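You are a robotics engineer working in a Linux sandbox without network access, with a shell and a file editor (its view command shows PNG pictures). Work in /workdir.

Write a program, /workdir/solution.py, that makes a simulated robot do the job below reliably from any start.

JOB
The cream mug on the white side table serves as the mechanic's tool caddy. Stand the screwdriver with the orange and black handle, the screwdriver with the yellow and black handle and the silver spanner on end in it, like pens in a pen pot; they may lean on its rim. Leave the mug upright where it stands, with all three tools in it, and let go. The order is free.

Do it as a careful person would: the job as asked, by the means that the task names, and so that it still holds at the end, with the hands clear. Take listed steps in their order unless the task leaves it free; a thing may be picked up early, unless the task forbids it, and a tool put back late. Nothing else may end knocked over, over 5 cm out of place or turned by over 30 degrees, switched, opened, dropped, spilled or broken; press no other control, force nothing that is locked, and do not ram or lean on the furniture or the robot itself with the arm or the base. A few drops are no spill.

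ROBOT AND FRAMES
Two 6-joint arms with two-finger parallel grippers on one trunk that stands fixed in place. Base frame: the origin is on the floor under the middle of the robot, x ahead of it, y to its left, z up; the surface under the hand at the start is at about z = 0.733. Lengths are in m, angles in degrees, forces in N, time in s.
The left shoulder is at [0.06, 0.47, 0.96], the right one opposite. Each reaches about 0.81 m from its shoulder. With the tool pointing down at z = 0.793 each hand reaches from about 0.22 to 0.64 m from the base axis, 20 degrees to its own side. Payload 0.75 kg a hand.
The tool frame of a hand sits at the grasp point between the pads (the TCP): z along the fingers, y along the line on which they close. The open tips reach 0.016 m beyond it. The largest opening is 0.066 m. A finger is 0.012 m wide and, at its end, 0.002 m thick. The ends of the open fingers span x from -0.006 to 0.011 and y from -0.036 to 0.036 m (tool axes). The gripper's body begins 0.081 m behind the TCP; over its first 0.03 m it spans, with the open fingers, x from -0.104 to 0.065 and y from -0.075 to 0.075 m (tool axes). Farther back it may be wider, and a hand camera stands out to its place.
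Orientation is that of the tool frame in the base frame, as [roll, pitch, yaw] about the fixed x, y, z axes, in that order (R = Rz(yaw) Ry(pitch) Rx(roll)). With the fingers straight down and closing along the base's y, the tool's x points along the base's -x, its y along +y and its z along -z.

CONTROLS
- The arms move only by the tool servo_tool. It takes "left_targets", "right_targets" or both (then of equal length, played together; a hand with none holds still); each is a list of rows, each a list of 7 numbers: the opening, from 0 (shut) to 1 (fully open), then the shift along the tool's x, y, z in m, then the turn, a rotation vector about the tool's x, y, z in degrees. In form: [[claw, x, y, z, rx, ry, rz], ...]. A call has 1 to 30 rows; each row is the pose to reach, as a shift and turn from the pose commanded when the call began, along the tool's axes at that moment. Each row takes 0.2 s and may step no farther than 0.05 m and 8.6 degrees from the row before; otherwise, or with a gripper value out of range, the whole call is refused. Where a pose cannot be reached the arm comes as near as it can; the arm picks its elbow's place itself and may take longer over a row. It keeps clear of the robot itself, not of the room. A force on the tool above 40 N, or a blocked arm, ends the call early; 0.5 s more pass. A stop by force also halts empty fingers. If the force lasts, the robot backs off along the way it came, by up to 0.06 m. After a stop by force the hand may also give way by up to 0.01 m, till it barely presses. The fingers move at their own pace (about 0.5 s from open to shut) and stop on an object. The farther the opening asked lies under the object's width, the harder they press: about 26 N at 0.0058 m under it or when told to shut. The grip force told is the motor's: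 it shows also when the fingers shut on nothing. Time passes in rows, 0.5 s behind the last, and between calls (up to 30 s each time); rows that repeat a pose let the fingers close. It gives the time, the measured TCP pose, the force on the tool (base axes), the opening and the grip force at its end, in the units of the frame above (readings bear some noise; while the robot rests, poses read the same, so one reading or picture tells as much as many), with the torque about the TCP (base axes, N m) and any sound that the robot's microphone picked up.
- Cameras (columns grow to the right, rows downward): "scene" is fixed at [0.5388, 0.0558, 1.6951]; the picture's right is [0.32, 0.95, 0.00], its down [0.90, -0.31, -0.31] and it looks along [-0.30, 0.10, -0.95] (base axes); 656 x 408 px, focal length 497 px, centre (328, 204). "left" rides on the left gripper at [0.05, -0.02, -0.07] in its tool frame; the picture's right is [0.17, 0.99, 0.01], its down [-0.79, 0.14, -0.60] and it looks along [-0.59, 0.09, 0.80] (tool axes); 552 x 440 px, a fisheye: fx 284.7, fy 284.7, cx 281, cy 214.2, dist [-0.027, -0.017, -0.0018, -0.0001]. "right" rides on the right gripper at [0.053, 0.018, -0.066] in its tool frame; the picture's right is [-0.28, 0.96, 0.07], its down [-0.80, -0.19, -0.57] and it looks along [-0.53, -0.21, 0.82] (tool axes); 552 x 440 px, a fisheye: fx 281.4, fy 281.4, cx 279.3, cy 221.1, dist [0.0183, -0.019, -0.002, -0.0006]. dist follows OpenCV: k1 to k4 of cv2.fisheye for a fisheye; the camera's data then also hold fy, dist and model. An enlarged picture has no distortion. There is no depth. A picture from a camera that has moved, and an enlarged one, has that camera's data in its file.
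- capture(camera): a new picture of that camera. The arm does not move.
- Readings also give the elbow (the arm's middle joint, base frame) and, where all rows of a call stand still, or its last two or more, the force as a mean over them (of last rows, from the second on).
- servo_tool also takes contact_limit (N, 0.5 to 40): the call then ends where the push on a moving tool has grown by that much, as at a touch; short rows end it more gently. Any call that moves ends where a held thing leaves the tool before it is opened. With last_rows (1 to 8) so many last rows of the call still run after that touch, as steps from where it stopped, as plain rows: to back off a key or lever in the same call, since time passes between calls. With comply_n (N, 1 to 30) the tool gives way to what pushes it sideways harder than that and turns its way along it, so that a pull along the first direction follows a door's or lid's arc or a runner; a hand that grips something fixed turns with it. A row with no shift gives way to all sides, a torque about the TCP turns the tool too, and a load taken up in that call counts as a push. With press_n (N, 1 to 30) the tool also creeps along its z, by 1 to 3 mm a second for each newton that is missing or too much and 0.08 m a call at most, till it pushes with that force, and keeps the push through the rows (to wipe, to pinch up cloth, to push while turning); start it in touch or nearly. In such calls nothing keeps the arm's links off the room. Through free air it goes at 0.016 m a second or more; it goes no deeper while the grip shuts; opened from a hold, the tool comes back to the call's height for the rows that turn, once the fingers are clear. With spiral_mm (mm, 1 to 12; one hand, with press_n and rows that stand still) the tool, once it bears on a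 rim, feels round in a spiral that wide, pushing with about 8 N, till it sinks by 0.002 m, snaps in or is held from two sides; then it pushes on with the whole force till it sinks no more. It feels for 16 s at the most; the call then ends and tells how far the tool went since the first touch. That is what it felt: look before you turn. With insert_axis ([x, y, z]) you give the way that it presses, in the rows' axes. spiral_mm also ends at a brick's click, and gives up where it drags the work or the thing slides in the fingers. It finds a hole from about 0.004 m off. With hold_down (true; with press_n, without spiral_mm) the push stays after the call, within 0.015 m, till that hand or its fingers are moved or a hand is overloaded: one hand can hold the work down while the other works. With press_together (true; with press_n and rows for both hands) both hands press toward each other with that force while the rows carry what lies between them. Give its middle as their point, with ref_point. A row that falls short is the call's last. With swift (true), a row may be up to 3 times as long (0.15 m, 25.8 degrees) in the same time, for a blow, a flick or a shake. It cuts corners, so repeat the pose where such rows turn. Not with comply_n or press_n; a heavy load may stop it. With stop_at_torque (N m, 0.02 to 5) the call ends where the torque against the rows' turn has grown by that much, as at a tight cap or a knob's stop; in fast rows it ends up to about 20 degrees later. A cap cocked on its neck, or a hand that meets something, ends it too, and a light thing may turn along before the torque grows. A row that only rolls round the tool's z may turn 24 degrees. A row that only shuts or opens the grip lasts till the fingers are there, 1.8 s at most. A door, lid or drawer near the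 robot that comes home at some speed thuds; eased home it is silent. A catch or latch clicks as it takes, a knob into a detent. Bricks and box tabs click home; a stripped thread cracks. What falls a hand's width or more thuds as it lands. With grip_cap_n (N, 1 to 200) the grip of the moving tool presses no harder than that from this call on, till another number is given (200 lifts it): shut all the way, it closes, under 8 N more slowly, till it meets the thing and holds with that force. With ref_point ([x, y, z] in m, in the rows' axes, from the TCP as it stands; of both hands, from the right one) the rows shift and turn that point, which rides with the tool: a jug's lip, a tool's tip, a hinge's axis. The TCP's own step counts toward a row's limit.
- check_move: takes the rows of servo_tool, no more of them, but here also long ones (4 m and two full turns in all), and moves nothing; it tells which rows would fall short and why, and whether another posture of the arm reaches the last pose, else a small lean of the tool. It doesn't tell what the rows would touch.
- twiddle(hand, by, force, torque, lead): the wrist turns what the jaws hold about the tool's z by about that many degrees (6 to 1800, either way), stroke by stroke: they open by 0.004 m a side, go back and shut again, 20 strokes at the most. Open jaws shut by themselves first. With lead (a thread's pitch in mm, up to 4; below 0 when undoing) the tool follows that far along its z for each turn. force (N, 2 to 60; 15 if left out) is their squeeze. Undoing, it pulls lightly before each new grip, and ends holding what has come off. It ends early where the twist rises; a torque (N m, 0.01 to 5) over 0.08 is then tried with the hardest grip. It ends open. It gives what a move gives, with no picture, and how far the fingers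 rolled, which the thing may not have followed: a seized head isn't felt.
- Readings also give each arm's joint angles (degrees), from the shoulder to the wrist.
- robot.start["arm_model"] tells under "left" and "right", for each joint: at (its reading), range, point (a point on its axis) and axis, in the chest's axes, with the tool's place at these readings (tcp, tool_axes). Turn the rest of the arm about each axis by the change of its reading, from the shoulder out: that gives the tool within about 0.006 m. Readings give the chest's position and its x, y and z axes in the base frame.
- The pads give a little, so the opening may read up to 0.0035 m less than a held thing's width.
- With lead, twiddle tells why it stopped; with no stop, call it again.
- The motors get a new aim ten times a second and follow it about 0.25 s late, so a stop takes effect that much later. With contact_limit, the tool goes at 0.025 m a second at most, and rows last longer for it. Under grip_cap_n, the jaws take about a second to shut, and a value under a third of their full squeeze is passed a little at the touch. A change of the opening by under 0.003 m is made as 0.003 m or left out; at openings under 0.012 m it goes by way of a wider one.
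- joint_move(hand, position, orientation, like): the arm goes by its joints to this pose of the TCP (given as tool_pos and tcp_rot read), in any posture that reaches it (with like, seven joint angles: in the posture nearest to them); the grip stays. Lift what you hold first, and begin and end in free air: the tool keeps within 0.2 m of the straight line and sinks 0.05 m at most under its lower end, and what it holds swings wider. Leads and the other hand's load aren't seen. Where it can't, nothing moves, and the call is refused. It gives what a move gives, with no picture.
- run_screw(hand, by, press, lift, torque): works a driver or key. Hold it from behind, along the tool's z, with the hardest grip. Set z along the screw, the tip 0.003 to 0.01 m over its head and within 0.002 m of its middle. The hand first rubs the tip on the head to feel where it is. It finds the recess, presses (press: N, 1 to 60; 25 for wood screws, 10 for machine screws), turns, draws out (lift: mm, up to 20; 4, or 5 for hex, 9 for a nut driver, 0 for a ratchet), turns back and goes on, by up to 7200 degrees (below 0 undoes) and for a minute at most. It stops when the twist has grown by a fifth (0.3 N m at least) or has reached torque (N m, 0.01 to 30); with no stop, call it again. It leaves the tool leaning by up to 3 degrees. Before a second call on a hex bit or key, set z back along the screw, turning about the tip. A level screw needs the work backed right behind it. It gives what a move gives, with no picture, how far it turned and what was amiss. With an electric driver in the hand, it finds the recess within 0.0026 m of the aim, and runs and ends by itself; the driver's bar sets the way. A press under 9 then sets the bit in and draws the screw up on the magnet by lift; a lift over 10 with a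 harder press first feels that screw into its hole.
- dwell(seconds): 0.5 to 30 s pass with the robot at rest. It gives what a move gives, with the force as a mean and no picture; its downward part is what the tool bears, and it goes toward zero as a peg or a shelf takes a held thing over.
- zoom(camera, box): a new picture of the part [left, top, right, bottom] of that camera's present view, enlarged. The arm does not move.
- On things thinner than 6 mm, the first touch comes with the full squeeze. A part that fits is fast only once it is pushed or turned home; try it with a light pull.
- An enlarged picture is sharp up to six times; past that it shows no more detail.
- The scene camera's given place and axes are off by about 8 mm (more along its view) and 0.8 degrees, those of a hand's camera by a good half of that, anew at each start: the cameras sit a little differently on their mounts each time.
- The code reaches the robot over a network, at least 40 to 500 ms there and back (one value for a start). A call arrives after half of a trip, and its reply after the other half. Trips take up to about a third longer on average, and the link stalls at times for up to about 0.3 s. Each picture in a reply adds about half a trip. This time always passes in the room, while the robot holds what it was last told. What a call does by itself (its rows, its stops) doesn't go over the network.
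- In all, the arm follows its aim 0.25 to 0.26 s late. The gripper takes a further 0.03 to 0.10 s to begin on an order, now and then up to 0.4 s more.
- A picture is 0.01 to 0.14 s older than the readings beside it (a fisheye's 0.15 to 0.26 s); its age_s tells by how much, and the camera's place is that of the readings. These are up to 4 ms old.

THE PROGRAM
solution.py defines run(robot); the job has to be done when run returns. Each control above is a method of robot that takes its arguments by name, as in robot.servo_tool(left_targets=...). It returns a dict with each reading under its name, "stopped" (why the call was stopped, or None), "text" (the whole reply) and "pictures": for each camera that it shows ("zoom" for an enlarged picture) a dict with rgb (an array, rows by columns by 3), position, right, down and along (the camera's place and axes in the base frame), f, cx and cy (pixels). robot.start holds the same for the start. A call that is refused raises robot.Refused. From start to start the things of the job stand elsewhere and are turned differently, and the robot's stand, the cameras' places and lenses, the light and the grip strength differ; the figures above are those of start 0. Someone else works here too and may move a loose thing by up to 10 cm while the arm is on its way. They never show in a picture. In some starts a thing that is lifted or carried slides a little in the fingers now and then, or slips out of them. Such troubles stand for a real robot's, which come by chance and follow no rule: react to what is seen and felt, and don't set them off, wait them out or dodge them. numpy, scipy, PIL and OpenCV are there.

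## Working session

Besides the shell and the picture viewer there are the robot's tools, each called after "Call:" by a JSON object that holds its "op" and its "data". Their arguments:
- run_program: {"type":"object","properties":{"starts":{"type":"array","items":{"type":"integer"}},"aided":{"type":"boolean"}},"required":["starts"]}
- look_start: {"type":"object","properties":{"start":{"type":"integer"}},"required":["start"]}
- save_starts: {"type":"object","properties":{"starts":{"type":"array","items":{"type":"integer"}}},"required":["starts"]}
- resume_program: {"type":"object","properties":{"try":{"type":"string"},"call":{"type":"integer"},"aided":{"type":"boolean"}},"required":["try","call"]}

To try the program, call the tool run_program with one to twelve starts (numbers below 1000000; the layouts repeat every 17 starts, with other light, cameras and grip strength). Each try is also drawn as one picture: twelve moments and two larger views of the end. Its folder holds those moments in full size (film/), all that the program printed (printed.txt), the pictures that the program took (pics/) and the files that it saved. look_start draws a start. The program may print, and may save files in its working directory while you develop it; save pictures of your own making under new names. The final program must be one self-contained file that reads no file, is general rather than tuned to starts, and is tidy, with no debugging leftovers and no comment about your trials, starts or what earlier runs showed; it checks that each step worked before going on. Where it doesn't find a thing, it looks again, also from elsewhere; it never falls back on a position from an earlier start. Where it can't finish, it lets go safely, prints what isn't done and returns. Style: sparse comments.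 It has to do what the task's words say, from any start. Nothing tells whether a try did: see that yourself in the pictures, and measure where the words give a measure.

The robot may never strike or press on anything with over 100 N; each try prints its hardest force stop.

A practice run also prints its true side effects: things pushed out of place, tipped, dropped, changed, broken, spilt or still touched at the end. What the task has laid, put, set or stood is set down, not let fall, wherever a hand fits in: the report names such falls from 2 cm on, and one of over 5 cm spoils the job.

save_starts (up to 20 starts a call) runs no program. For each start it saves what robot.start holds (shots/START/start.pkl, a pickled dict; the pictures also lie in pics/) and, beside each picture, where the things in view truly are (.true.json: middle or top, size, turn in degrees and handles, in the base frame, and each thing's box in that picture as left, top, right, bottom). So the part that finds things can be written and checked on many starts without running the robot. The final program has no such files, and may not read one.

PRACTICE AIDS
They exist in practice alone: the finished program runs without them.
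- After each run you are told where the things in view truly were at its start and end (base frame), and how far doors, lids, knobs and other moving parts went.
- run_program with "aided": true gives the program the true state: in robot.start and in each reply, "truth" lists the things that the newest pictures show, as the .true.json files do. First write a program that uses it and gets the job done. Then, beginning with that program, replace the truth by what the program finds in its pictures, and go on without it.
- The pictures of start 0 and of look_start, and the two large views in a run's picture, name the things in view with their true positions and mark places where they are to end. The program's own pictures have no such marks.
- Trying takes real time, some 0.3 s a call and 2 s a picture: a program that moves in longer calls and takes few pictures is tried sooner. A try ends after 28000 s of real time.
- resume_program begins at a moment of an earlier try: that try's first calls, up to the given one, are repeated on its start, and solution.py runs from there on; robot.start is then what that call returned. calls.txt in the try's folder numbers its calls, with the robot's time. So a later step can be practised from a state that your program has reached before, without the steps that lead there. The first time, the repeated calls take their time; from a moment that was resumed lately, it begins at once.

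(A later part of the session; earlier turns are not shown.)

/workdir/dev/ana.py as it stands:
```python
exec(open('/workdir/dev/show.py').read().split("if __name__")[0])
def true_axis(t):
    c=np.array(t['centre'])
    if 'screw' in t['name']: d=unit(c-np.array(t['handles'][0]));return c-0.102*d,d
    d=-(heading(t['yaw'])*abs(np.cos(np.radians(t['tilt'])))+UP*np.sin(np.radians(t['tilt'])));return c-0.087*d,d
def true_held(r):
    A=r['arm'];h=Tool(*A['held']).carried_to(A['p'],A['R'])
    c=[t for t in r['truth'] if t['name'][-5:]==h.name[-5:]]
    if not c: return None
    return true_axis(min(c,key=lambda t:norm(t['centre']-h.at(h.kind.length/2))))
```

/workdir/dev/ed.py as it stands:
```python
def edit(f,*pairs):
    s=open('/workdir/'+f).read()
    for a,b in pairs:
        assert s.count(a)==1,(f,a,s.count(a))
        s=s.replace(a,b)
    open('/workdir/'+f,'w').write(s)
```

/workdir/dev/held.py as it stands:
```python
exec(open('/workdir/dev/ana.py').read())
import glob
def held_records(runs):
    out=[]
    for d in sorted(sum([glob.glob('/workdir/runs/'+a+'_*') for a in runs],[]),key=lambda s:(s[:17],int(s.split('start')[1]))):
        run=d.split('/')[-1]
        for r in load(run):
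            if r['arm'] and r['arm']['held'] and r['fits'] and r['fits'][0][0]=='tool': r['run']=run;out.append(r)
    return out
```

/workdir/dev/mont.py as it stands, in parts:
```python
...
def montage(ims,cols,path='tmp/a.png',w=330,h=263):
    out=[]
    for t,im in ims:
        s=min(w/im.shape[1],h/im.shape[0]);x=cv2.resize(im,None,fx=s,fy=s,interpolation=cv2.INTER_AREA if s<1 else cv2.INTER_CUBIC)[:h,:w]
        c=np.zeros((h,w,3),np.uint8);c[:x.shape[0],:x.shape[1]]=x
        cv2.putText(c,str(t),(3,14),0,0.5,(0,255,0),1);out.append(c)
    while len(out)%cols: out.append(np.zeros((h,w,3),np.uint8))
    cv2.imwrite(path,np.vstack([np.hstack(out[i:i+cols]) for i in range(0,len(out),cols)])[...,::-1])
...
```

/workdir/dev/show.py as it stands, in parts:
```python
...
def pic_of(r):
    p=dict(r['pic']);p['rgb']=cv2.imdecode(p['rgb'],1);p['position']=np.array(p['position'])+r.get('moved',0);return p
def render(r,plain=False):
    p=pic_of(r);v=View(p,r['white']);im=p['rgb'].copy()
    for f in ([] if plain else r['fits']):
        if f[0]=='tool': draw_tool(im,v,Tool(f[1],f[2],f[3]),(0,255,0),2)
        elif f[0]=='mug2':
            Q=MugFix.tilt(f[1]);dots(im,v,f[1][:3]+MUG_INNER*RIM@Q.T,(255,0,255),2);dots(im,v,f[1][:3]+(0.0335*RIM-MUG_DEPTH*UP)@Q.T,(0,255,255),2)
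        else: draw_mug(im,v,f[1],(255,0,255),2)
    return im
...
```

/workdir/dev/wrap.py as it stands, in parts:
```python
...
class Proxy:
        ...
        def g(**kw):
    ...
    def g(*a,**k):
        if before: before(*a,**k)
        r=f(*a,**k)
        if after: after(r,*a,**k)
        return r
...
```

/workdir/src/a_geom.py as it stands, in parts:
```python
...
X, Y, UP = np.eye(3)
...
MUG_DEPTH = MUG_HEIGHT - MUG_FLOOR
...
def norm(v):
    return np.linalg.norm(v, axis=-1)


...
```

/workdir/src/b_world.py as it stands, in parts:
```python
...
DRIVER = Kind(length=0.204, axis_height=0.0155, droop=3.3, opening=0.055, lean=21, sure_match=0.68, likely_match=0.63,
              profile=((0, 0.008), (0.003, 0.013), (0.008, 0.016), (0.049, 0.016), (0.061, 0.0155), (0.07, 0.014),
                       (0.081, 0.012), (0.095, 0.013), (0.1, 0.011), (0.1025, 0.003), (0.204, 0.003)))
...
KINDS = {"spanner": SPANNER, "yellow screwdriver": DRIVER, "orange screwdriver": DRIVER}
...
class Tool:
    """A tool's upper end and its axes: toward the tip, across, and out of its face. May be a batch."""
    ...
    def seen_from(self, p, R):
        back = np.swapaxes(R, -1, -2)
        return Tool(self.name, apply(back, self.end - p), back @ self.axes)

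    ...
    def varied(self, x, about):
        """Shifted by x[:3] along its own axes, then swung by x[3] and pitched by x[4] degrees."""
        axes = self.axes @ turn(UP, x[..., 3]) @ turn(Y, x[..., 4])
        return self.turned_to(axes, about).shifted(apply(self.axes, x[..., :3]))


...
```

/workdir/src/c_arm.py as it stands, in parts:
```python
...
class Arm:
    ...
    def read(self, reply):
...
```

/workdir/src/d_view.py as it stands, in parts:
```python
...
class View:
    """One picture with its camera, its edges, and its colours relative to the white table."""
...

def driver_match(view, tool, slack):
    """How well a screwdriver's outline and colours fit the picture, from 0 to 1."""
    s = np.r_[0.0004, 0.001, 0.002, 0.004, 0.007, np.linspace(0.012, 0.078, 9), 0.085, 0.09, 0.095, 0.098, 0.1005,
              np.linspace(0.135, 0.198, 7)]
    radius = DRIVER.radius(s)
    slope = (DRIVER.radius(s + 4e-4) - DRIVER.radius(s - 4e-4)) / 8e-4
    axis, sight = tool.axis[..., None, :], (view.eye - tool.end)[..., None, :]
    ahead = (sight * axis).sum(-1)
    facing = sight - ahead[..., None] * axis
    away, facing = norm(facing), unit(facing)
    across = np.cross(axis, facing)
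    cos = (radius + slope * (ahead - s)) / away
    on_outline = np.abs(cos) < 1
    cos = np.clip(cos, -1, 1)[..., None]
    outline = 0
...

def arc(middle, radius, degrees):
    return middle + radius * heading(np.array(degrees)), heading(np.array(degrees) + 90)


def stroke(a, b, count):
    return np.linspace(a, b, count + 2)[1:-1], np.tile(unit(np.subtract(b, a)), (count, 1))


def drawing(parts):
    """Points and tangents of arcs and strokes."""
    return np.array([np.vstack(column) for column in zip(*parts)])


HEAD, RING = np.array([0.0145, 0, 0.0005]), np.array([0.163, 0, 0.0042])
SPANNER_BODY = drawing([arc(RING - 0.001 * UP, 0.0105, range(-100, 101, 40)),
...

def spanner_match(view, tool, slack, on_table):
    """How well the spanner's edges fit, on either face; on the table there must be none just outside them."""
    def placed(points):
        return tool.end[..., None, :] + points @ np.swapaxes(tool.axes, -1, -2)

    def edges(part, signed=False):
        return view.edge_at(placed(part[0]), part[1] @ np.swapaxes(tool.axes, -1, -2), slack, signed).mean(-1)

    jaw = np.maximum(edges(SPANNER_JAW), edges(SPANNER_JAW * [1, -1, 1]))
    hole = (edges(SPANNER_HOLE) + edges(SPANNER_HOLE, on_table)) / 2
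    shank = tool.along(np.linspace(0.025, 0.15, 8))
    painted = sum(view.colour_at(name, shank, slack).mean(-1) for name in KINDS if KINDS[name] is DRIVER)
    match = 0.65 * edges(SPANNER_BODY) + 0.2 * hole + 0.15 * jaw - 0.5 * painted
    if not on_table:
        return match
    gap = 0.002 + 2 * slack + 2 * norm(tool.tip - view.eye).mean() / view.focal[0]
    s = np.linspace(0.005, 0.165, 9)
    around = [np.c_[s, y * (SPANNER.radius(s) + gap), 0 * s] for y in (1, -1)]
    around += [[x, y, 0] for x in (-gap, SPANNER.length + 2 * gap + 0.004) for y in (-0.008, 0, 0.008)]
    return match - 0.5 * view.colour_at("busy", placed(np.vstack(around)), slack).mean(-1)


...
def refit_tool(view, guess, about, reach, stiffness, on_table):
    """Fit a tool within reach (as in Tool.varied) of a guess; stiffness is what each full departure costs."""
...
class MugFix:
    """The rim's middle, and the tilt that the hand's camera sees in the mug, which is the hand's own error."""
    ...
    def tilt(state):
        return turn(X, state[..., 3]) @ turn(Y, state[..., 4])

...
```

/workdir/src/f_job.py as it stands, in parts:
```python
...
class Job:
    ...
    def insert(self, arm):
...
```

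```bash
cd /workdir && cp -r src tmp/src_008 && python - <<'P'
import sys;sys.path.insert(0,'dev')
from ed import edit
s=open('src/d_view.py').read()
a=s.index('def driver_match');b=s.index('def arc(');c=s.index('def spanner_match')
dm=s[a:b];tables=s[b:c]
dm=dm.replace('''    s = np.r_[0.0004, 0.001, 0.002, 0.004, 0.007, np.linspace(0.012, 0.078, 9), 0.085, 0.09, 0.095, 0.098, 0.1005,
              np.linspace(0.135, 0.198, 7)]
    radius = DRIVER.radius(s)
    slope = (DRIVER.radius(s + 4e-4) - DRIVER.radius(s - 4e-4)) / 8e-4
''','''    (s, radius, _), (run, rise, _) = DRIVER_SIDE.transpose(0, 2, 1)
    slope = rise / run
''')
tables=tables.replace('HEAD, RING =','''DRIVER_SIDE = drawing([arc([0.008, 0.008, 0], 0.008, [98, 106, 115, 126, 140, 156, 170]),
                       stroke([0.005, 0.016, 0], [0.06, 0.016, 0], 6),
                       stroke([0.056, 0.0165, 0], [0.083, 0.0118, 0], 3),
                       stroke([0.081, 0.012, 0], [0.095, 0.013, 0], 2),
                       arc([0.095, 0.007, 0], 0.006, [85, 78, 71, 63, 52, 35]),
                       stroke([0.125, 0.003, 0], [0.208, 0.003, 0], 7)])
HEAD, RING =''')
open('src/d_view.py','w').write(s[:a]+tables+dm+s[c:])
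P
cat > dev/t_held.py <<'P'
exec(open('/workdir/dev/held.py').read())
H=held_records(sys.argv[1].split(','));kind=sys.argv[2]
reach,stiff=eval(sys.argv[3])
out=[]
for k,r in enumerate(H):
    f=r['fits'][0]
    if kind not in f[1]: continue
    if r['tag']=='pick' and not (k+1<len(H) and H[k+1]['tag']=='insert' and H[k+1]['i']==r['i']+1): continue
    if len(sys.argv)>4 and k%int(sys.argv[4]): continue
    v=View(pic_of(r),r['white']);g=Tool(f[1],f[5],f[6]);A=r['arm'];st=0.047 if g.kind is DRIVER else 0.055
    t,s=refit_tool(v,g,st,reach,stiff,False);h=t.seen_from(A['p'],A['R'])
    o='%s:%d %s old %.2f new %.2f tip %s |'%(r['run'][9:],r['i'],r['tag'][0],f[4],s,(h.tip*1000).round());dev=[]
    for x in ([0,0,0,0,15],[0,0,0,0,-15],[0.008,0,0.004,0,8]):
        t2,s2=refit_tool(v,t.varied(np.array(x,float),st),st,reach,stiff,False);d=(t2.tip-t.tip)@t.axes
        o+=' %.2f %3.0f,%3.0f'%(s2,d[1]*1e3,d[2]*1e3);dev.append(norm(d[1:]))
    out.append([s,*dev]);print(o)
out=np.array(out);print('score',np.percentile(out[:,0],[0,10,50]),'dev',np.percentile(out[:,1:]*1e3,[50,90,97,100]))
P
(python dev/t_held.py 008 screw "[0.018,0.004,0.01,3,24],[0.03,0.06,0.06,0.06,0.1]" 2 > tmp/h1.txt &  python dev/t_held.py 008 spanner "[0.018,0.004,0.01,3,24],[0.03,0.06,0.06,0.06,0.1]" > tmp/h2.txt; wait); cat tmp/h1.txt tmp/h2.txt
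```

```text
0:29 i old 0.73 new 0.73 tip [-153.    3.   36.] | 0.71  -0,  0 0.71  -0,  1 0.71  -0,  0
0:31 i old 0.80 new 0.79 tip [-154.    3.   36.] | 0.75   0, -1 0.75  -0,  1 0.75   0, -1
0:42 p old 0.76 new 0.77 tip [-151.    4.   35.] | 0.75   1, -1 0.75   0, -0 0.75   1, -1
0:44 i old 0.73 new 0.79 tip [-150.    1.   36.] | 0.76   0, -0 0.76  -0,  0 0.77   0, -0
2:23 i old 0.73 new 0.74 tip [-153.   -1.   38.] | 0.72   0, -0 0.72  -0, -0 0.73   0, -0
2:25 i old 0.80 new 0.79 tip [-153.   -1.   38.] | 0.75  -0, -0 0.75  -0,  0 0.76  -0, -0
2:36 p old 0.48 new 0.47 tip [-152.   12.   43.] | 0.73   7,  6 0.75   7,  6 0.76   7,  6
2:38 i old 0.61 new 0.61 tip [-154.    8.   36.] | 0.72   5, -2 0.70   5, -2 0.73   6, -2
3:19 i old 0.78 new 0.78 tip [-154.   -9.   36.] | 0.74   0, -1 0.75  -1,  3 0.75   0, -1
3:21 i old 0.82 new 0.82 tip [-155.   -9.   32.] | 0.79   0, -0 0.79   0,  0 0.79   0, -0
3:28 i old 0.74 new 0.77 tip [-135.    1.   62.] | 0.70   0,  0 0.73  -0,  0 0.74   0, -0
3:30 i old 0.71 new 0.76 tip [-136.    3.   62.] | 0.72  -0, -0 0.69  -0,  0 0.72  -0, -0
5:24 i old 0.76 new 0.78 tip [-150.   -1.   55.] | 0.74  -0, -0 0.74   0, -0 0.75  -0, -0
5:26 i old 0.78 new 0.79 tip [-151.   -1.   54.] | 0.75   0, -0 0.75  -0,  0 0.76  -0,  0
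5:37 p old 0.72 new 0.73 tip [-158.   -7.   37.] | 0.75  -1,  1 0.75  -2,  2 0.76  -1,  2
5:39 i old 0.73 new 0.72 tip [-157.    0.   39.] | 0.71   2, -3 0.71   0,  3 0.72   2, -2
6:19 i old 0.69 new 0.70 tip [-154.    2.   44.] | 0.66  -0, -0 0.66   0,  0 0.67   0, -0
6:21 i old 0.68 new 0.68 tip [-155.    0.   44.] | 0.64  -0, -0 0.64  -0,  0 0.65  -0, -0
6:32 i old 0.71 new 0.73 tip [-154.    0.   36.] | 0.69  -0,  0 0.69  -0,  0 0.70  -0,  0
6:34 i old 0.71 new 0.70 tip [-156.   -0.   35.] | 0.66   0, -0 0.67  -0, -0 0.67   0, -0
10:18 p old 0.82 new 0.83 tip [-157.   -2.   14.] | 0.81  -0, -0 0.81  -0,  1 0.81  -0,  0
10:20 i old 0.82 new 0.83 tip [-157.   -3.   11.] | 0.79  -0, -0 0.79  -0,  0 0.80  -0,  0
10:33 i old 0.75 new 0.76 tip [-150.   -2.   36.] | 0.73   0, -0 0.73  -2,  6 0.73   0, -1
10:35 i old 0.78 new 0.77 tip [-152.   -3.   33.] | 0.74   1, -3 0.73   0,  0 0.74   1, -4
11:18 p old 0.82 new 0.82 tip [-151.   -0.   32.] | 0.78   1, -1 0.79  -1,  2 0.79   0, -1
11:20 i old 0.83 new 0.83 tip [-151.   -3.   27.] | 0.79   1, -5 0.79  -0,  0 0.79   1, -5
11:37 i old 0.73 new 0.75 tip [-146.   -5.   63.] | 0.72   1, -1 0.72  -0,  0 0.72   0, -0
11:39 i old 0.78 new 0.79 tip [-144.   -5.   65.] | 0.75   0,  0 0.75   0,  0 0.76   0, -0
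12:25 p old 0.82 new 0.81 tip [-160.   -2.   16.] | 0.78   0, -0 0.78  -0,  2 0.79   0, -0
12:27 i old 0.80 new 0.79 tip [-160.   -1.   17.] | 0.76   1, -6 0.76  -0,  0 0.77   1, -6
12:40 i old 0.77 new 0.76 tip [-154.    7.   34.] | 0.72   0, -0 0.73   0,  2 0.73  -0, -0
12:42 i old 0.78 new 0.79 tip [-155.    9.   34.] | 0.75   0, -2 0.75   0, -0 0.76   0, -1
13:14 i old 0.75 new 0.75 tip [-159.    2.   42.] | 0.72  -0, -0 0.72  -0,  0 0.72  -0, -0
13:16 i old 0.75 new 0.76 tip [-160.    2.   43.] | 0.72   1, -6 0.72  -0,  0 0.72   1, -6
13:27 p old 0.67 new 0.71 tip [-144.   -0.   50.] | 0.71   0, -3 0.70   0,  0 0.72   0, -3
13:29 i old 0.70 new 0.75 tip [-144.    2.   49.] | 0.74  -0, -0 0.73   0,  0 0.75  -0, -0
14:13 p old 0.66 new 0.66 tip [-153.   13.   38.] | 0.77   0, -0 0.77   0,  2 0.78   0, -0
14:15 i old 0.73 new 0.72 tip [-155.    2.   39.] | 0.69   0, -1 0.69   0,  0 0.70   0, -1
14:32 i old 0.50 new 0.63 tip [-143.   -4.   73.] | 0.64  -0, -0 0.64  -0, -0 0.65  -0, -0
14:34 i old 0.40 new 0.51 tip [-135.   -4.   85.] | 0.57  -1,  0 0.57  -1,  0 0.58  -1, -0
15:20 p old 0.83 new 0.88 tip [-157.    1.   12.] | 0.85  -0, -0 0.85  -0,  0 0.86  -0, -0
15:22 i old 0.81 new 0.81 tip [-157.    2.   16.] | 0.79   0, -4 0.77   0,  0 0.80   0, -4
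15:35 i old 0.76 new 0.74 tip [-152.    5.   52.] | 0.70   0, -0 0.70   0, -0 0.71   0, -0
15:37 i old 0.73 new 0.72 tip [-152.    5.   53.] | 0.68  -0, -0 0.68   0,  0 0.69  -0, -0
16:28 i old 0.75 new 0.75 tip [-153.  -12.   46.] | 0.71  -0, -0 0.71  -0,  0 0.72  -0, -0
16:30 i old 0.82 new 0.81 tip [-154.  -12.   45.] | 0.77   0, -0 0.77   0,  0 0.78   0, -0
16:41 p old 0.76 new 0.76 tip [-145.    3.   61.] | 0.73   0, -1 0.73   0, -0 0.74   0, -0
16:43 i old 0.75 new 0.74 tip [-146.    3.   61.] | 0.70  -0, -0 0.70  -0,  0 0.71  -0, -0
score [0.4675 0.6745 0.7581] dev [0.2743 4.1013 6.3301 9.3576]
0:9 p old 0.39 new 0.39 tip [-106.    2.   67.] | 0.42   1, -0 0.42   2, -0 0.42   3, -0
0:10 i old 0.41 new 0.36 tip [-105.    0.   68.] | 0.40   0, -0 0.39   3,  0 0.41   0, -0
0:11 i old 0.40 new 0.40 tip [-104.    8.   64.] | 0.53   2, -1 0.53   2, -0 0.53   2, -0
0:12 i old 0.37 new 0.38 tip [-105.   -0.   67.] | 0.41   0, -0 0.40   1,  0 0.42   1,  0
2:8 p old 0.66 new 0.66 tip [-122.   -2.   36.] | 0.63  -0,  0 0.63  -0,  0 0.64  -0,  0
2:9 i old 0.57 new 0.57 tip [-122.   -1.   36.] | 0.54   0,  0 0.54   0,  0 0.55   0,  0
2:10 i old 0.61 new 0.61 tip [-122.   -2.   35.] | 0.57  -0, -0 0.57  -0, -0 0.58  -0,  0
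2:11 i old 0.60 new 0.60 tip [-122.   -1.   36.] | 0.56   0, -0 0.57   0,  0 0.57   0,  0
3:9 p old 0.66 new 0.66 tip [-118.   -1.   30.] | 0.64  -0, -0 0.64  -0,  0 0.65  -0,  0
3:10 i old 0.60 new 0.60 tip [-118.   -0.   29.] | 0.56   0, -0 0.54  -1,  5 0.57   0, -0
3:11 i old 0.63 new 0.62 tip [-118.   -1.   29.] | 0.59   0, -0 0.56  -0,  1 0.60  -0,  0
3:12 i old 0.67 new 0.67 tip [-118.   -0.   31.] | 0.63   0, -0 0.63   0,  0 0.64   0,  0
5:4 p old 0.42 new 0.44 tip [-116.    2.   35.] | 0.39   1,  0 0.41   1,  0 0.40   1,  0
5:5 i old 0.46 new 0.42 tip [-112.   -2.   34.] | 0.41  -1, -0 0.44   0,  0 0.42  -1, -0
5:6 i old 0.47 new 0.46 tip [-113.   -1.   34.] | 0.40   0, -0 0.43  -0, -0 0.41   0, -0
5:7 i old 0.46 new 0.46 tip [-113.   -1.   34.] | 0.42  -0, -0 0.42  -0,  0 0.43  -0,  0
6:4 p old 0.42 new 0.42 tip [-111.    2.   62.] | 0.41   3, -7 0.39   0, -1 0.42   2, -4
6:5 i old 0.44 new 0.39 tip [-107.    4.   69.] | 0.47   8,-21 0.44   0,  4 0.43   8,-21
6:6 i old 0.44 new 0.41 tip [-109.    1.   61.] | 0.41   2, -6 0.44  -0,  2 0.45   2, -5
6:7 i old 0.45 new 0.47 tip [-105.    5.   69.] | 0.49   6,-21 0.48   1,  0 0.50   6,-21
10:9 p old 0.48 new 0.49 tip [-110.    4.   51.] | 0.50   2, -0 0.50   2, -0 0.51   2, -0
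10:10 i old 0.46 new 0.46 tip [-110.    7.   53.] | 0.44   0, -0 0.44   0,  0 0.44   0, -0
10:11 i old 0.48 new 0.50 tip [-109.    9.   58.] | 0.48   1, -0 0.46  -2,  5 0.49   1, -0
10:12 i old 0.52 new 0.52 tip [-111.    7.   54.] | 0.48   0, -0 0.48   0,  0 0.49  -0,  0
11:4 p old 0.44 new 0.47 tip [-118.    2.   46.] | 0.45   3, -4 0.42  -2, 12 0.46   3, -4
11:5 i old 0.38 new 0.38 tip [-119.    1.   36.] | 0.40   4,-14 0.37   3, 17 0.37   4,-14
11:6 i old 0.38 new 0.39 tip [-118.    3.   42.] | 0.41   6,-19 0.41  -1, 19 0.39   4, -9
11:7 i old 0.41 new 0.42 tip [-120.    1.   37.] | 0.40   4,-11 0.42  -1,  9 0.39  -0,  1
12:16 p old 0.63 new 0.64 tip [-113.   -2.   64.] | 0.62  -0, -0 0.61  -1,  4 0.62  -0, -0
12:17 i old 0.65 new 0.65 tip [-113.   -2.   61.] | 0.61   0, -0 0.61   0,  0 0.62  -0,  0
12:18 i old 0.62 new 0.62 tip [-114.   -1.   60.] | 0.58   0, -0 0.58   0,  0 0.59  -0,  0
12:19 i old 0.60 new 0.60 tip [-112.    0.   64.] | 0.57   0, -0 0.56  -1,  4 0.58   0, -0
13:4 p old 0.71 new 0.72 tip [-113.    2.   12.] | 0.70   0, -0 0.69   0, -0 0.70   0, -0
13:5 i old 0.59 new 0.60 tip [-111.    1.   19.] | 0.57   0, -0 0.57  -0,  0 0.58   0, -0
13:6 i old 0.66 new 0.66 tip [-111.    0.   21.] | 0.62  -0, -0 0.62  -0,  0 0.64  -0,  0
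13:7 i old 0.62 new 0.62 tip [-110.    2.   23.] | 0.59   0, -0 0.59   0, -0 0.60   0, -0
14:4 p old 0.68 new 0.68 tip [-118.    2.   36.] | 0.64   0, -0 0.65   0,  0 0.67   0,  0
14:5 i old 0.62 new 0.63 tip [-116.    4.   37.] | 0.60   0,  0 0.60   0,  0 0.61   0,  0
14:6 i old 0.65 new 0.65 tip [-116.    3.   36.] | 0.62  -0, -0 0.61  -0, -0 0.62   0,  0
14:7 i old 0.68 new 0.68 tip [-117.    3.   37.] | 0.64  -0, -0 0.64  -0,  0 0.65  -0,  0
15:11 p old 0.69 new 0.62 tip [-119.   -0.   39.] | 0.65  -1,  5 0.67  -1,  5 0.67  -1,  5
15:12 i old 0.68 new 0.69 tip [-117.    1.   43.] | 0.66   0,  0 0.66  -0, -0 0.67   0, -0
15:13 i old 0.70 new 0.70 tip [-118.    1.   43.] | 0.66  -0,  0 0.66  -0,  0 0.66  -0,  0
15:14 i old 0.66 new 0.66 tip [-118.    2.   43.] | 0.62   0,  0 0.64  -0, -0 0.63  -0,  0
16:13 p old 0.70 new 0.70 tip [-116.   -0.   29.] | 0.67  -0, -0 0.67  -0,  0 0.68  -0, -0
16:14 i old 0.67 new 0.66 tip [-116.    0.   28.] | 0.63   0, -0 0.63  -0,  0 0.64   0, -0
16:15 i old 0.64 new 0.65 tip [-116.   -0.   28.] | 0.62   0, -0 0.56  -1, 16 0.63  -0, -0
16:16 i old 0.69 new 0.69 tip [-116.   -0.   29.] | 0.65  -0, -0 0.65  -0,  0 0.66  -0,  0
score [0.3589 0.3882 0.6018] dev [ 0.202   7.1586 19.998  22.526 ]
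```

```bash
cd /workdir && cat > dev/tiperr.py <<'P'
exec(open('/workdir/dev/held.py').read())
H=held_records(sys.argv[1].split(','));o=''
for r in H:
    if r['tag']=='pick' or len(r['fits'])<2 or not r['truth']: continue
    f,m=r['fits'][:2]
    if sys.argv[2] not in f[1]: continue
    pot=[t for t in r['truth'] if t['name']=='rod pot'];th=true_held(r)
    if not pot or th is None: continue
    A=r['arm'];Q=MugFix.tilt(m[1]);L=KINDS[f[1]].length
    true=th[0]+L*th[1]-(np.array(pot[0]['top'])+MUG_DEPTH*UP)-(L>0.2)*0.01*np.hypot(*th[1][:2])*UP
    t=Tool(f[1],f[2],f[3]);g=Tool(f[1],f[5],f[6])
    e=[((Q.T@(x.tip-m[1][:3])-true)@(Q.T@x.axes)*1000).round() for x in (t,g)]
    print(r['run'][9:],r['i'],'%.2f rim %.2f'%(f[4],m[2]),'true',(true*1000).round(),'fit err',e[0],'guess err',e[1],'axis err',np.degrees(th[1]@(Q.T@t.axes))[1:].round(1),np.degrees(th[1]@(Q.T@g.axes))[1:].round(1))
P
python dev/tiperr.py 008 spanner; sed -n 28,62p runs/008_start0/log.txt | cut -c1-170
```

```text
0 10 0.41 rim 0.33 true [ 56. -43. 107.] fit err [ 4.  2. 11.] guess err [ 6.  2. 11.] axis err [ 1.1 -1.7] [ 1.7 -3.2]
0 11 0.40 rim 0.05 true [ -7. -12.  19.] fit err [ 5.  2. 10.] guess err [ 8.  2. 15.] axis err [ 0.9 -1.8] [ 1.7 -5.4]
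0 12 0.37 rim 0.20 true [ -4.  -6. -39.] fit err [ 1. -3.  6.] guess err [ 3. -4. 13.] axis err [ 4.4 -2.4] [ 4.9 -6.1]
2 9 0.57 rim 0.43 true [ 11. -12. 109.] fit err [5. 2. 2.] guess err [5. 0. 2.] axis err [-0.6 -0.5] [ 0.  -0.3]
2 10 0.61 rim 0.51 true [ 3. -1. 24.] fit err [5. 1. 2.] guess err [4. 2. 0.] axis err [-0.6 -1. ] [-0.8 -0.8]
2 11 0.60 rim 0.38 true [  7.   2. -37.] fit err [4. 2. 1.] guess err [4. 1. 2.] axis err [-0.5 -1.5] [-0.5 -1.5]
3 10 0.60 rim 0.36 true [ 33. -16. 103.] fit err [ 1. -0.  3.] guess err [ 2. -1.  2.] axis err [0.3 0.2] [0.6 0.4]
3 11 0.63 rim 0.31 true [-2.  0. 22.] fit err [ 2. -2.  1.] guess err [ 2. -2.  1.] axis err [-0.7  0.4] [-0.7  0.2]
3 12 0.67 rim 0.38 true [  3.   9. -39.] fit err [ 1.  0. -1.] guess err [ 2. -0.  1.] axis err [-0.7  0.8] [-0.7  0.2]
5 5 0.46 rim 0.21 true [-61.  52. 105.] fit err [-4.  3. 13.] guess err [-1.  4. 15.] axis err [ 1.4 -1.9] [ 1.6 -3.2]
5 6 0.47 rim 0.07 true [1. 9. 8.] fit err [-3.  3. 12.] guess err [-4.  3. 12.] axis err [ 1.8 -1. ] [ 1.9 -1.2]
5 7 0.46 rim 0.10 true [ -8.   0. -52.] fit err [-4.  4. 12.] guess err [-3.  4. 12.] axis err [ 1.6 -2. ] [ 1.7 -1.8]
6 5 0.44 rim 0.43 true [ 14.  63. 109.] fit err [ 5.  3. -3.] guess err [ 8.  2. -2.] axis err [0.1 0.9] [ 1.3 -1.4]
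6 6 0.44 rim 0.27 true [-1.  2. 26.] fit err [ 5.  3. -7.] guess err [ 8.  1. -1.] axis err [-0.4  2.9] [ 1.  -1.3]
6 7 0.45 rim 0.33 true [ -8.   5. -33.] fit err [ 5.  4. -8.] guess err [ 7.  1. -1.] axis err [-0.8  3.7] [ 1.1 -0.8]
10 10 0.46 rim 0.33 true [-50.   8. 115.] fit err [ -0.   8. -18.] guess err [ -1.   5. -15.] axis err [-1.2  5.9] [-0.5  5.4]
10 11 0.48 rim 0.21 true [-17. -15.  25.] fit err [  2.   7. -16.] guess err [  1.   7. -16.] axis err [-2.2  6.2] [-1.8  6.4]
10 12 0.52 rim 0.18 true [-16. -23. -33.] fit err [  3.   7. -16.] guess err [  2.   7. -15.] axis err [-2.7  6.6] [-2.7  6.6]
11 5 0.38 rim 0.57 true [ 62. -30. 123.] fit err [ 5.  5. -5.] guess err [ 6.  4. -4.] axis err [-0.5  2. ] [0.5 0.8]
11 6 0.38 rim 0.28 true [ 6. -3. 25.] fit err [  4.   6. -10.] guess err [ 4.  2. -4.] axis err [-0.6  4.1] [1.1 0.8]
11 7 0.41 rim 0.30 true [ 10.  11. -34.] fit err [ 2.  1. -3.] guess err [ 1.  0. -2.] axis err [0.3 1.4] [1.1 0.1]
12 17 0.65 rim 0.40 true [ 10.  16. 113.] fit err [ -1. -12.   7.] guess err [ -0. -12.   4.] axis err [ 1.2 -6.2] [ 1.  -5.8]
12 18 0.62 rim 0.27 true [ 7. -5. 12.] fit err [ 1. -6.  7.] guess err [ 0. -7.  6.] axis err [ 1.5 -5.7] [ 1.6 -5.1]
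12 19 0.60 rim 0.33 true [  2.   8. -40.] fit err [ 4. -3.  3.] guess err [ 5. -4.  7.] axis err [ 1.2 -3.9] [ 1.8 -5.7]
13 5 0.59 rim 0.44 true [ 60. -35. 123.] fit err [ 3.  9. -3.] guess err [ 5. 10.  4.] axis err [-0.3 -5.1] [-0.6 -8.8]
13 6 0.66 rim 0.33 true [11. -1. 21.] fit err [ 2. -1.  0.] guess err [2. 1. 3.] axis err [ 3.1 -3.6] [ 2.5 -4.2]
13 7 0.62 rim 0.19 true [  6.  14. -39.] fit err [ 0. -1.  0.] guess err [ 1. -2.  2.] axis err [ 3.2 -2.7] [ 3.8 -3.3]
14 5 0.62 rim 0.60 true [ 13. -10. 109.] fit err [ 6.  2. -2.] guess err [ 6.  1. -1.] axis err [ 0.2 -0.1] [ 1.  -1.9]
14 6 0.65 rim 0.47 true [ 8.  4. 26.] fit err [ 4.  1. -2.] guess err [ 4.  2. -3.] axis err [-0.8 -0.1] [-0.8 -0.1]
14 7 0.68 rim 0.31 true [  5.  10. -38.] fit err [ 3.  0. -1.] guess err [2. 0. 0.] axis err [-0.6 -0. ] [-0.7 -0.3]
15 12 0.68 rim 0.42 true [43. -5. 96.] fit err [5. 7. 7.] guess err [ 6.  4. 16.] axis err [-2.6 -4. ] [-1.5 -8.4]
15 13 0.70 rim 0.35 true [ 8. -4. 24.] fit err [2. 6. 6.] guess err [1. 6. 6.] axis err [-3.3 -4.1] [-3.3 -4. ]
15 14 0.66 rim 0.18 true [ -1.   5. -40.] fit err [2. 5. 6.] guess err [2. 5. 6.] axis err [-2.2 -3.9] [-2.2 -3.8]
16 14 0.67 rim 0.51 true [ 13.  -4. 101.] fit err [ 2.  1. -0.] guess err [ 1.  1. -1.] axis err [-0.3 -0.4] [-0.7  0. ]
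16 15 0.64 rim 0.45 true [ 2. -0. 22.] fit err [ 6.  2. -1.] guess err [ 6.  2. -1.] axis err [-1.1 -0.2] [-0.6 -1.6]
16 16 0.69 rim 0.34 true [  3.   9. -35.] fit err [ 3.  1. -2.] guess err [ 3.  1. -1.] axis err [-1.4  0.4] [-1.4  0. ]
  24.4     fit spanne 0.46 moved [-0.   0.5  0.9] hand [-0.3  0.5 13.8] tip [-115.6    4.2  -15.2]
  24.4 LAY left
  27.4   travel left [  4  12 130  19  42  64] err [ 3.7 -0.5  1. ] w 0.014
  28.8   line left [352.  532.5 764.7] err [-1.5  1.   0.2] q [  4  20 132  23  33  59] F [3.6, -1.3, 6.3] w 0.014
  31.7   press moved [ -0.5   0.6 -14.5] F [2.9, -0.5, 5.6] z 750.4
  34.5   grip (0.036,) 0.0362 z 750.4
  36.7   line left [352.  532.5 809.7] err [ 3.  -0.3 -0.7] q [  4  12 130  19  42  64] F [-2.1, 1.7, -11.7] w 0.0362
  36.7 SURVEY
  40.7   pic 5 survey capture scene
  40.7       TRUE mug [405. 300. 740.]
  40.7     mug 0.76 [403.8 294.5 732.5]
  40.7   pic 6 survey/close_up zoom scene
  40.7     handle 152
  40.7     lying spanne 0.65 [356.  503.2 727.4] -77
  40.7     standing spanne 0.20 lean 35 to -38
  40.7     lying yellow 0.83 [396.5 -29.5 754.8] -168
  40.7     standing yellow 0.44 lean 18 to -54
  40.7     lying orange 0.82 [506.4 190.4 749.1] 163
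  40.7     standing orange 0.44 lean 18 to -54
  40.7 PICK left spanner s0.055 A pitch 11 roll 0 sw 0
  46.6   travel left [ 25   8 130 -15  46 113] err [-2.5  2.8  2.9] w 0.0659
  46.6   pic 7 pick capture left
  46.6     fit spanne 0.62 moved [-3.5 -1.6  0.1] hand [-7.1 -0.7 99.1] tip [-123.7    2.3  122.8]
  47.9   line left [345.8 540.  818.8] err [-0.2  1.1 -0.2] q [ 22   9 132 -17  42 109] F [1.9, 1.5, 7.5] w 0.0659
  49.1   line left [345.8 540.  778.6] err [ 2.1 -0.8 -0.1] q [ 21  16 132 -20  34 113] F [2.4, 3.1, 7.3] w 0.0659
  49.1   pic 8 pick capture left
  49.1     fit spanne 0.66 moved [-0.4  0.9 -1.1] hand [ 7.1 -0.9 41.2] tip [-109.8    1.4   63.2]
  50.8   line left [346.6 540.6 765.7] err [-0.1  0.3 -0. ] q [ 21  19 133 -21  32 114] F [2.7, 1.0, 6.0] w 0.0359
  51.5   line left [346.6 540.6 760.9] err [-0.3  0.1  0.6] q [ 21  20 133 -22  31 114] F [3.7, 0.7, 6.8] w 0.0359
  54.5   press moved [ -0.2   0.  -10.8] F [-0.7, 1.5, 18.7] z 750.7
  56.7   grip (0.0,) 0.014 z 750.5
  56.7   correct [-0.7  1.8 -0.2]
  58.0   line left [345.3 540.3 790.5] err [-0.2 -1.  -4. ] q [ 21  15 133 -19  35 110] F [-1.2, -1.8, -12.9] w 0.014
  58.0   pic 9 pick capture left
  58.0     fit spanne 0.39 moved [ 0.6 -0.2  0.6] hand [-0.7 -0.2 13.6] tip [-116.9    3.5   39.3]
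```

```bash
cd /workdir && python - <<'P'
exec(open('/workdir/dev/held.py').read())
H=held_records(['008']);ims=[]
for k,r in enumerate(H):
    f=r['fits'][0]
    if f[1]=='spanner' and r['tag']=='pick' and H[k+1]['tag']=='insert':
        p=pic_of(r);A=r['arm'];c=(p['position']-A['p'])@A['R'];g=Tool(f[1],f[5],f[6]).seen_from(A['p'],A['R']);t=Tool(f[1],f[2],f[3]).seen_from(A['p'],A['R'])
        print(r['run'],r['i'],'%.2f'%f[4],(c*1000).round(),(g.tip*1e3).round(),(t.tip*1e3).round())
        if f[4]<0.5 or r['run'][9:]=='12': ims+=[(r['run'][9:]+':%d'%H[k+j]['i'],render(H[k+j])) for j in (0,2)]
montage(ims,4,'/workdir/tmp/a.png',w=480,h=384)
P
```

```text
008_start0 9 0.39 [ 52. -21. -68.] [-117.    0.   36.] [-117.    4.   39.]
008_start2 8 0.66 [ 53.  -7. -74.] [-121.    0.   36.] [-122.   -3.   36.]
008_start3 9 0.66 [ 54. -16. -73.] [-119.    0.   32.] [-118.   -1.   30.]
008_start5 4 0.42 [ 45. -20. -61.] [-116.    0.   32.] [-115.    2.   34.]
008_start6 4 0.42 [ 47. -18. -69.] [-113.    0.   60.] [-111.    2.   62.]
008_start10 9 0.48 [ 55. -20. -66.] [-115.   -0.   39.] [-110.    4.   51.]
008_start11 4 0.44 [ 46. -18. -70.] [-120.   -0.   36.] [-121.    0.   34.]
008_start12 16 0.63 [ 54. -14. -69.] [-114.   -0.   59.] [-113.   -2.   64.]
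008_start13 4 0.71 [ 51. -16. -79.] [-117.   -0.   15.] [-113.    2.   12.]
008_start14 4 0.68 [ 56.  -8. -76.] [-117.    0.   36.] [-118.    2.   36.]
008_start15 11 0.69 [ 57.  -6. -67.] [-121.   -0.   35.] [-121.   -1.   33.]
008_start16 13 0.70 [ 52.  -4. -71.] [-117.    0.   29.] [-116.   -1.   29.]
```

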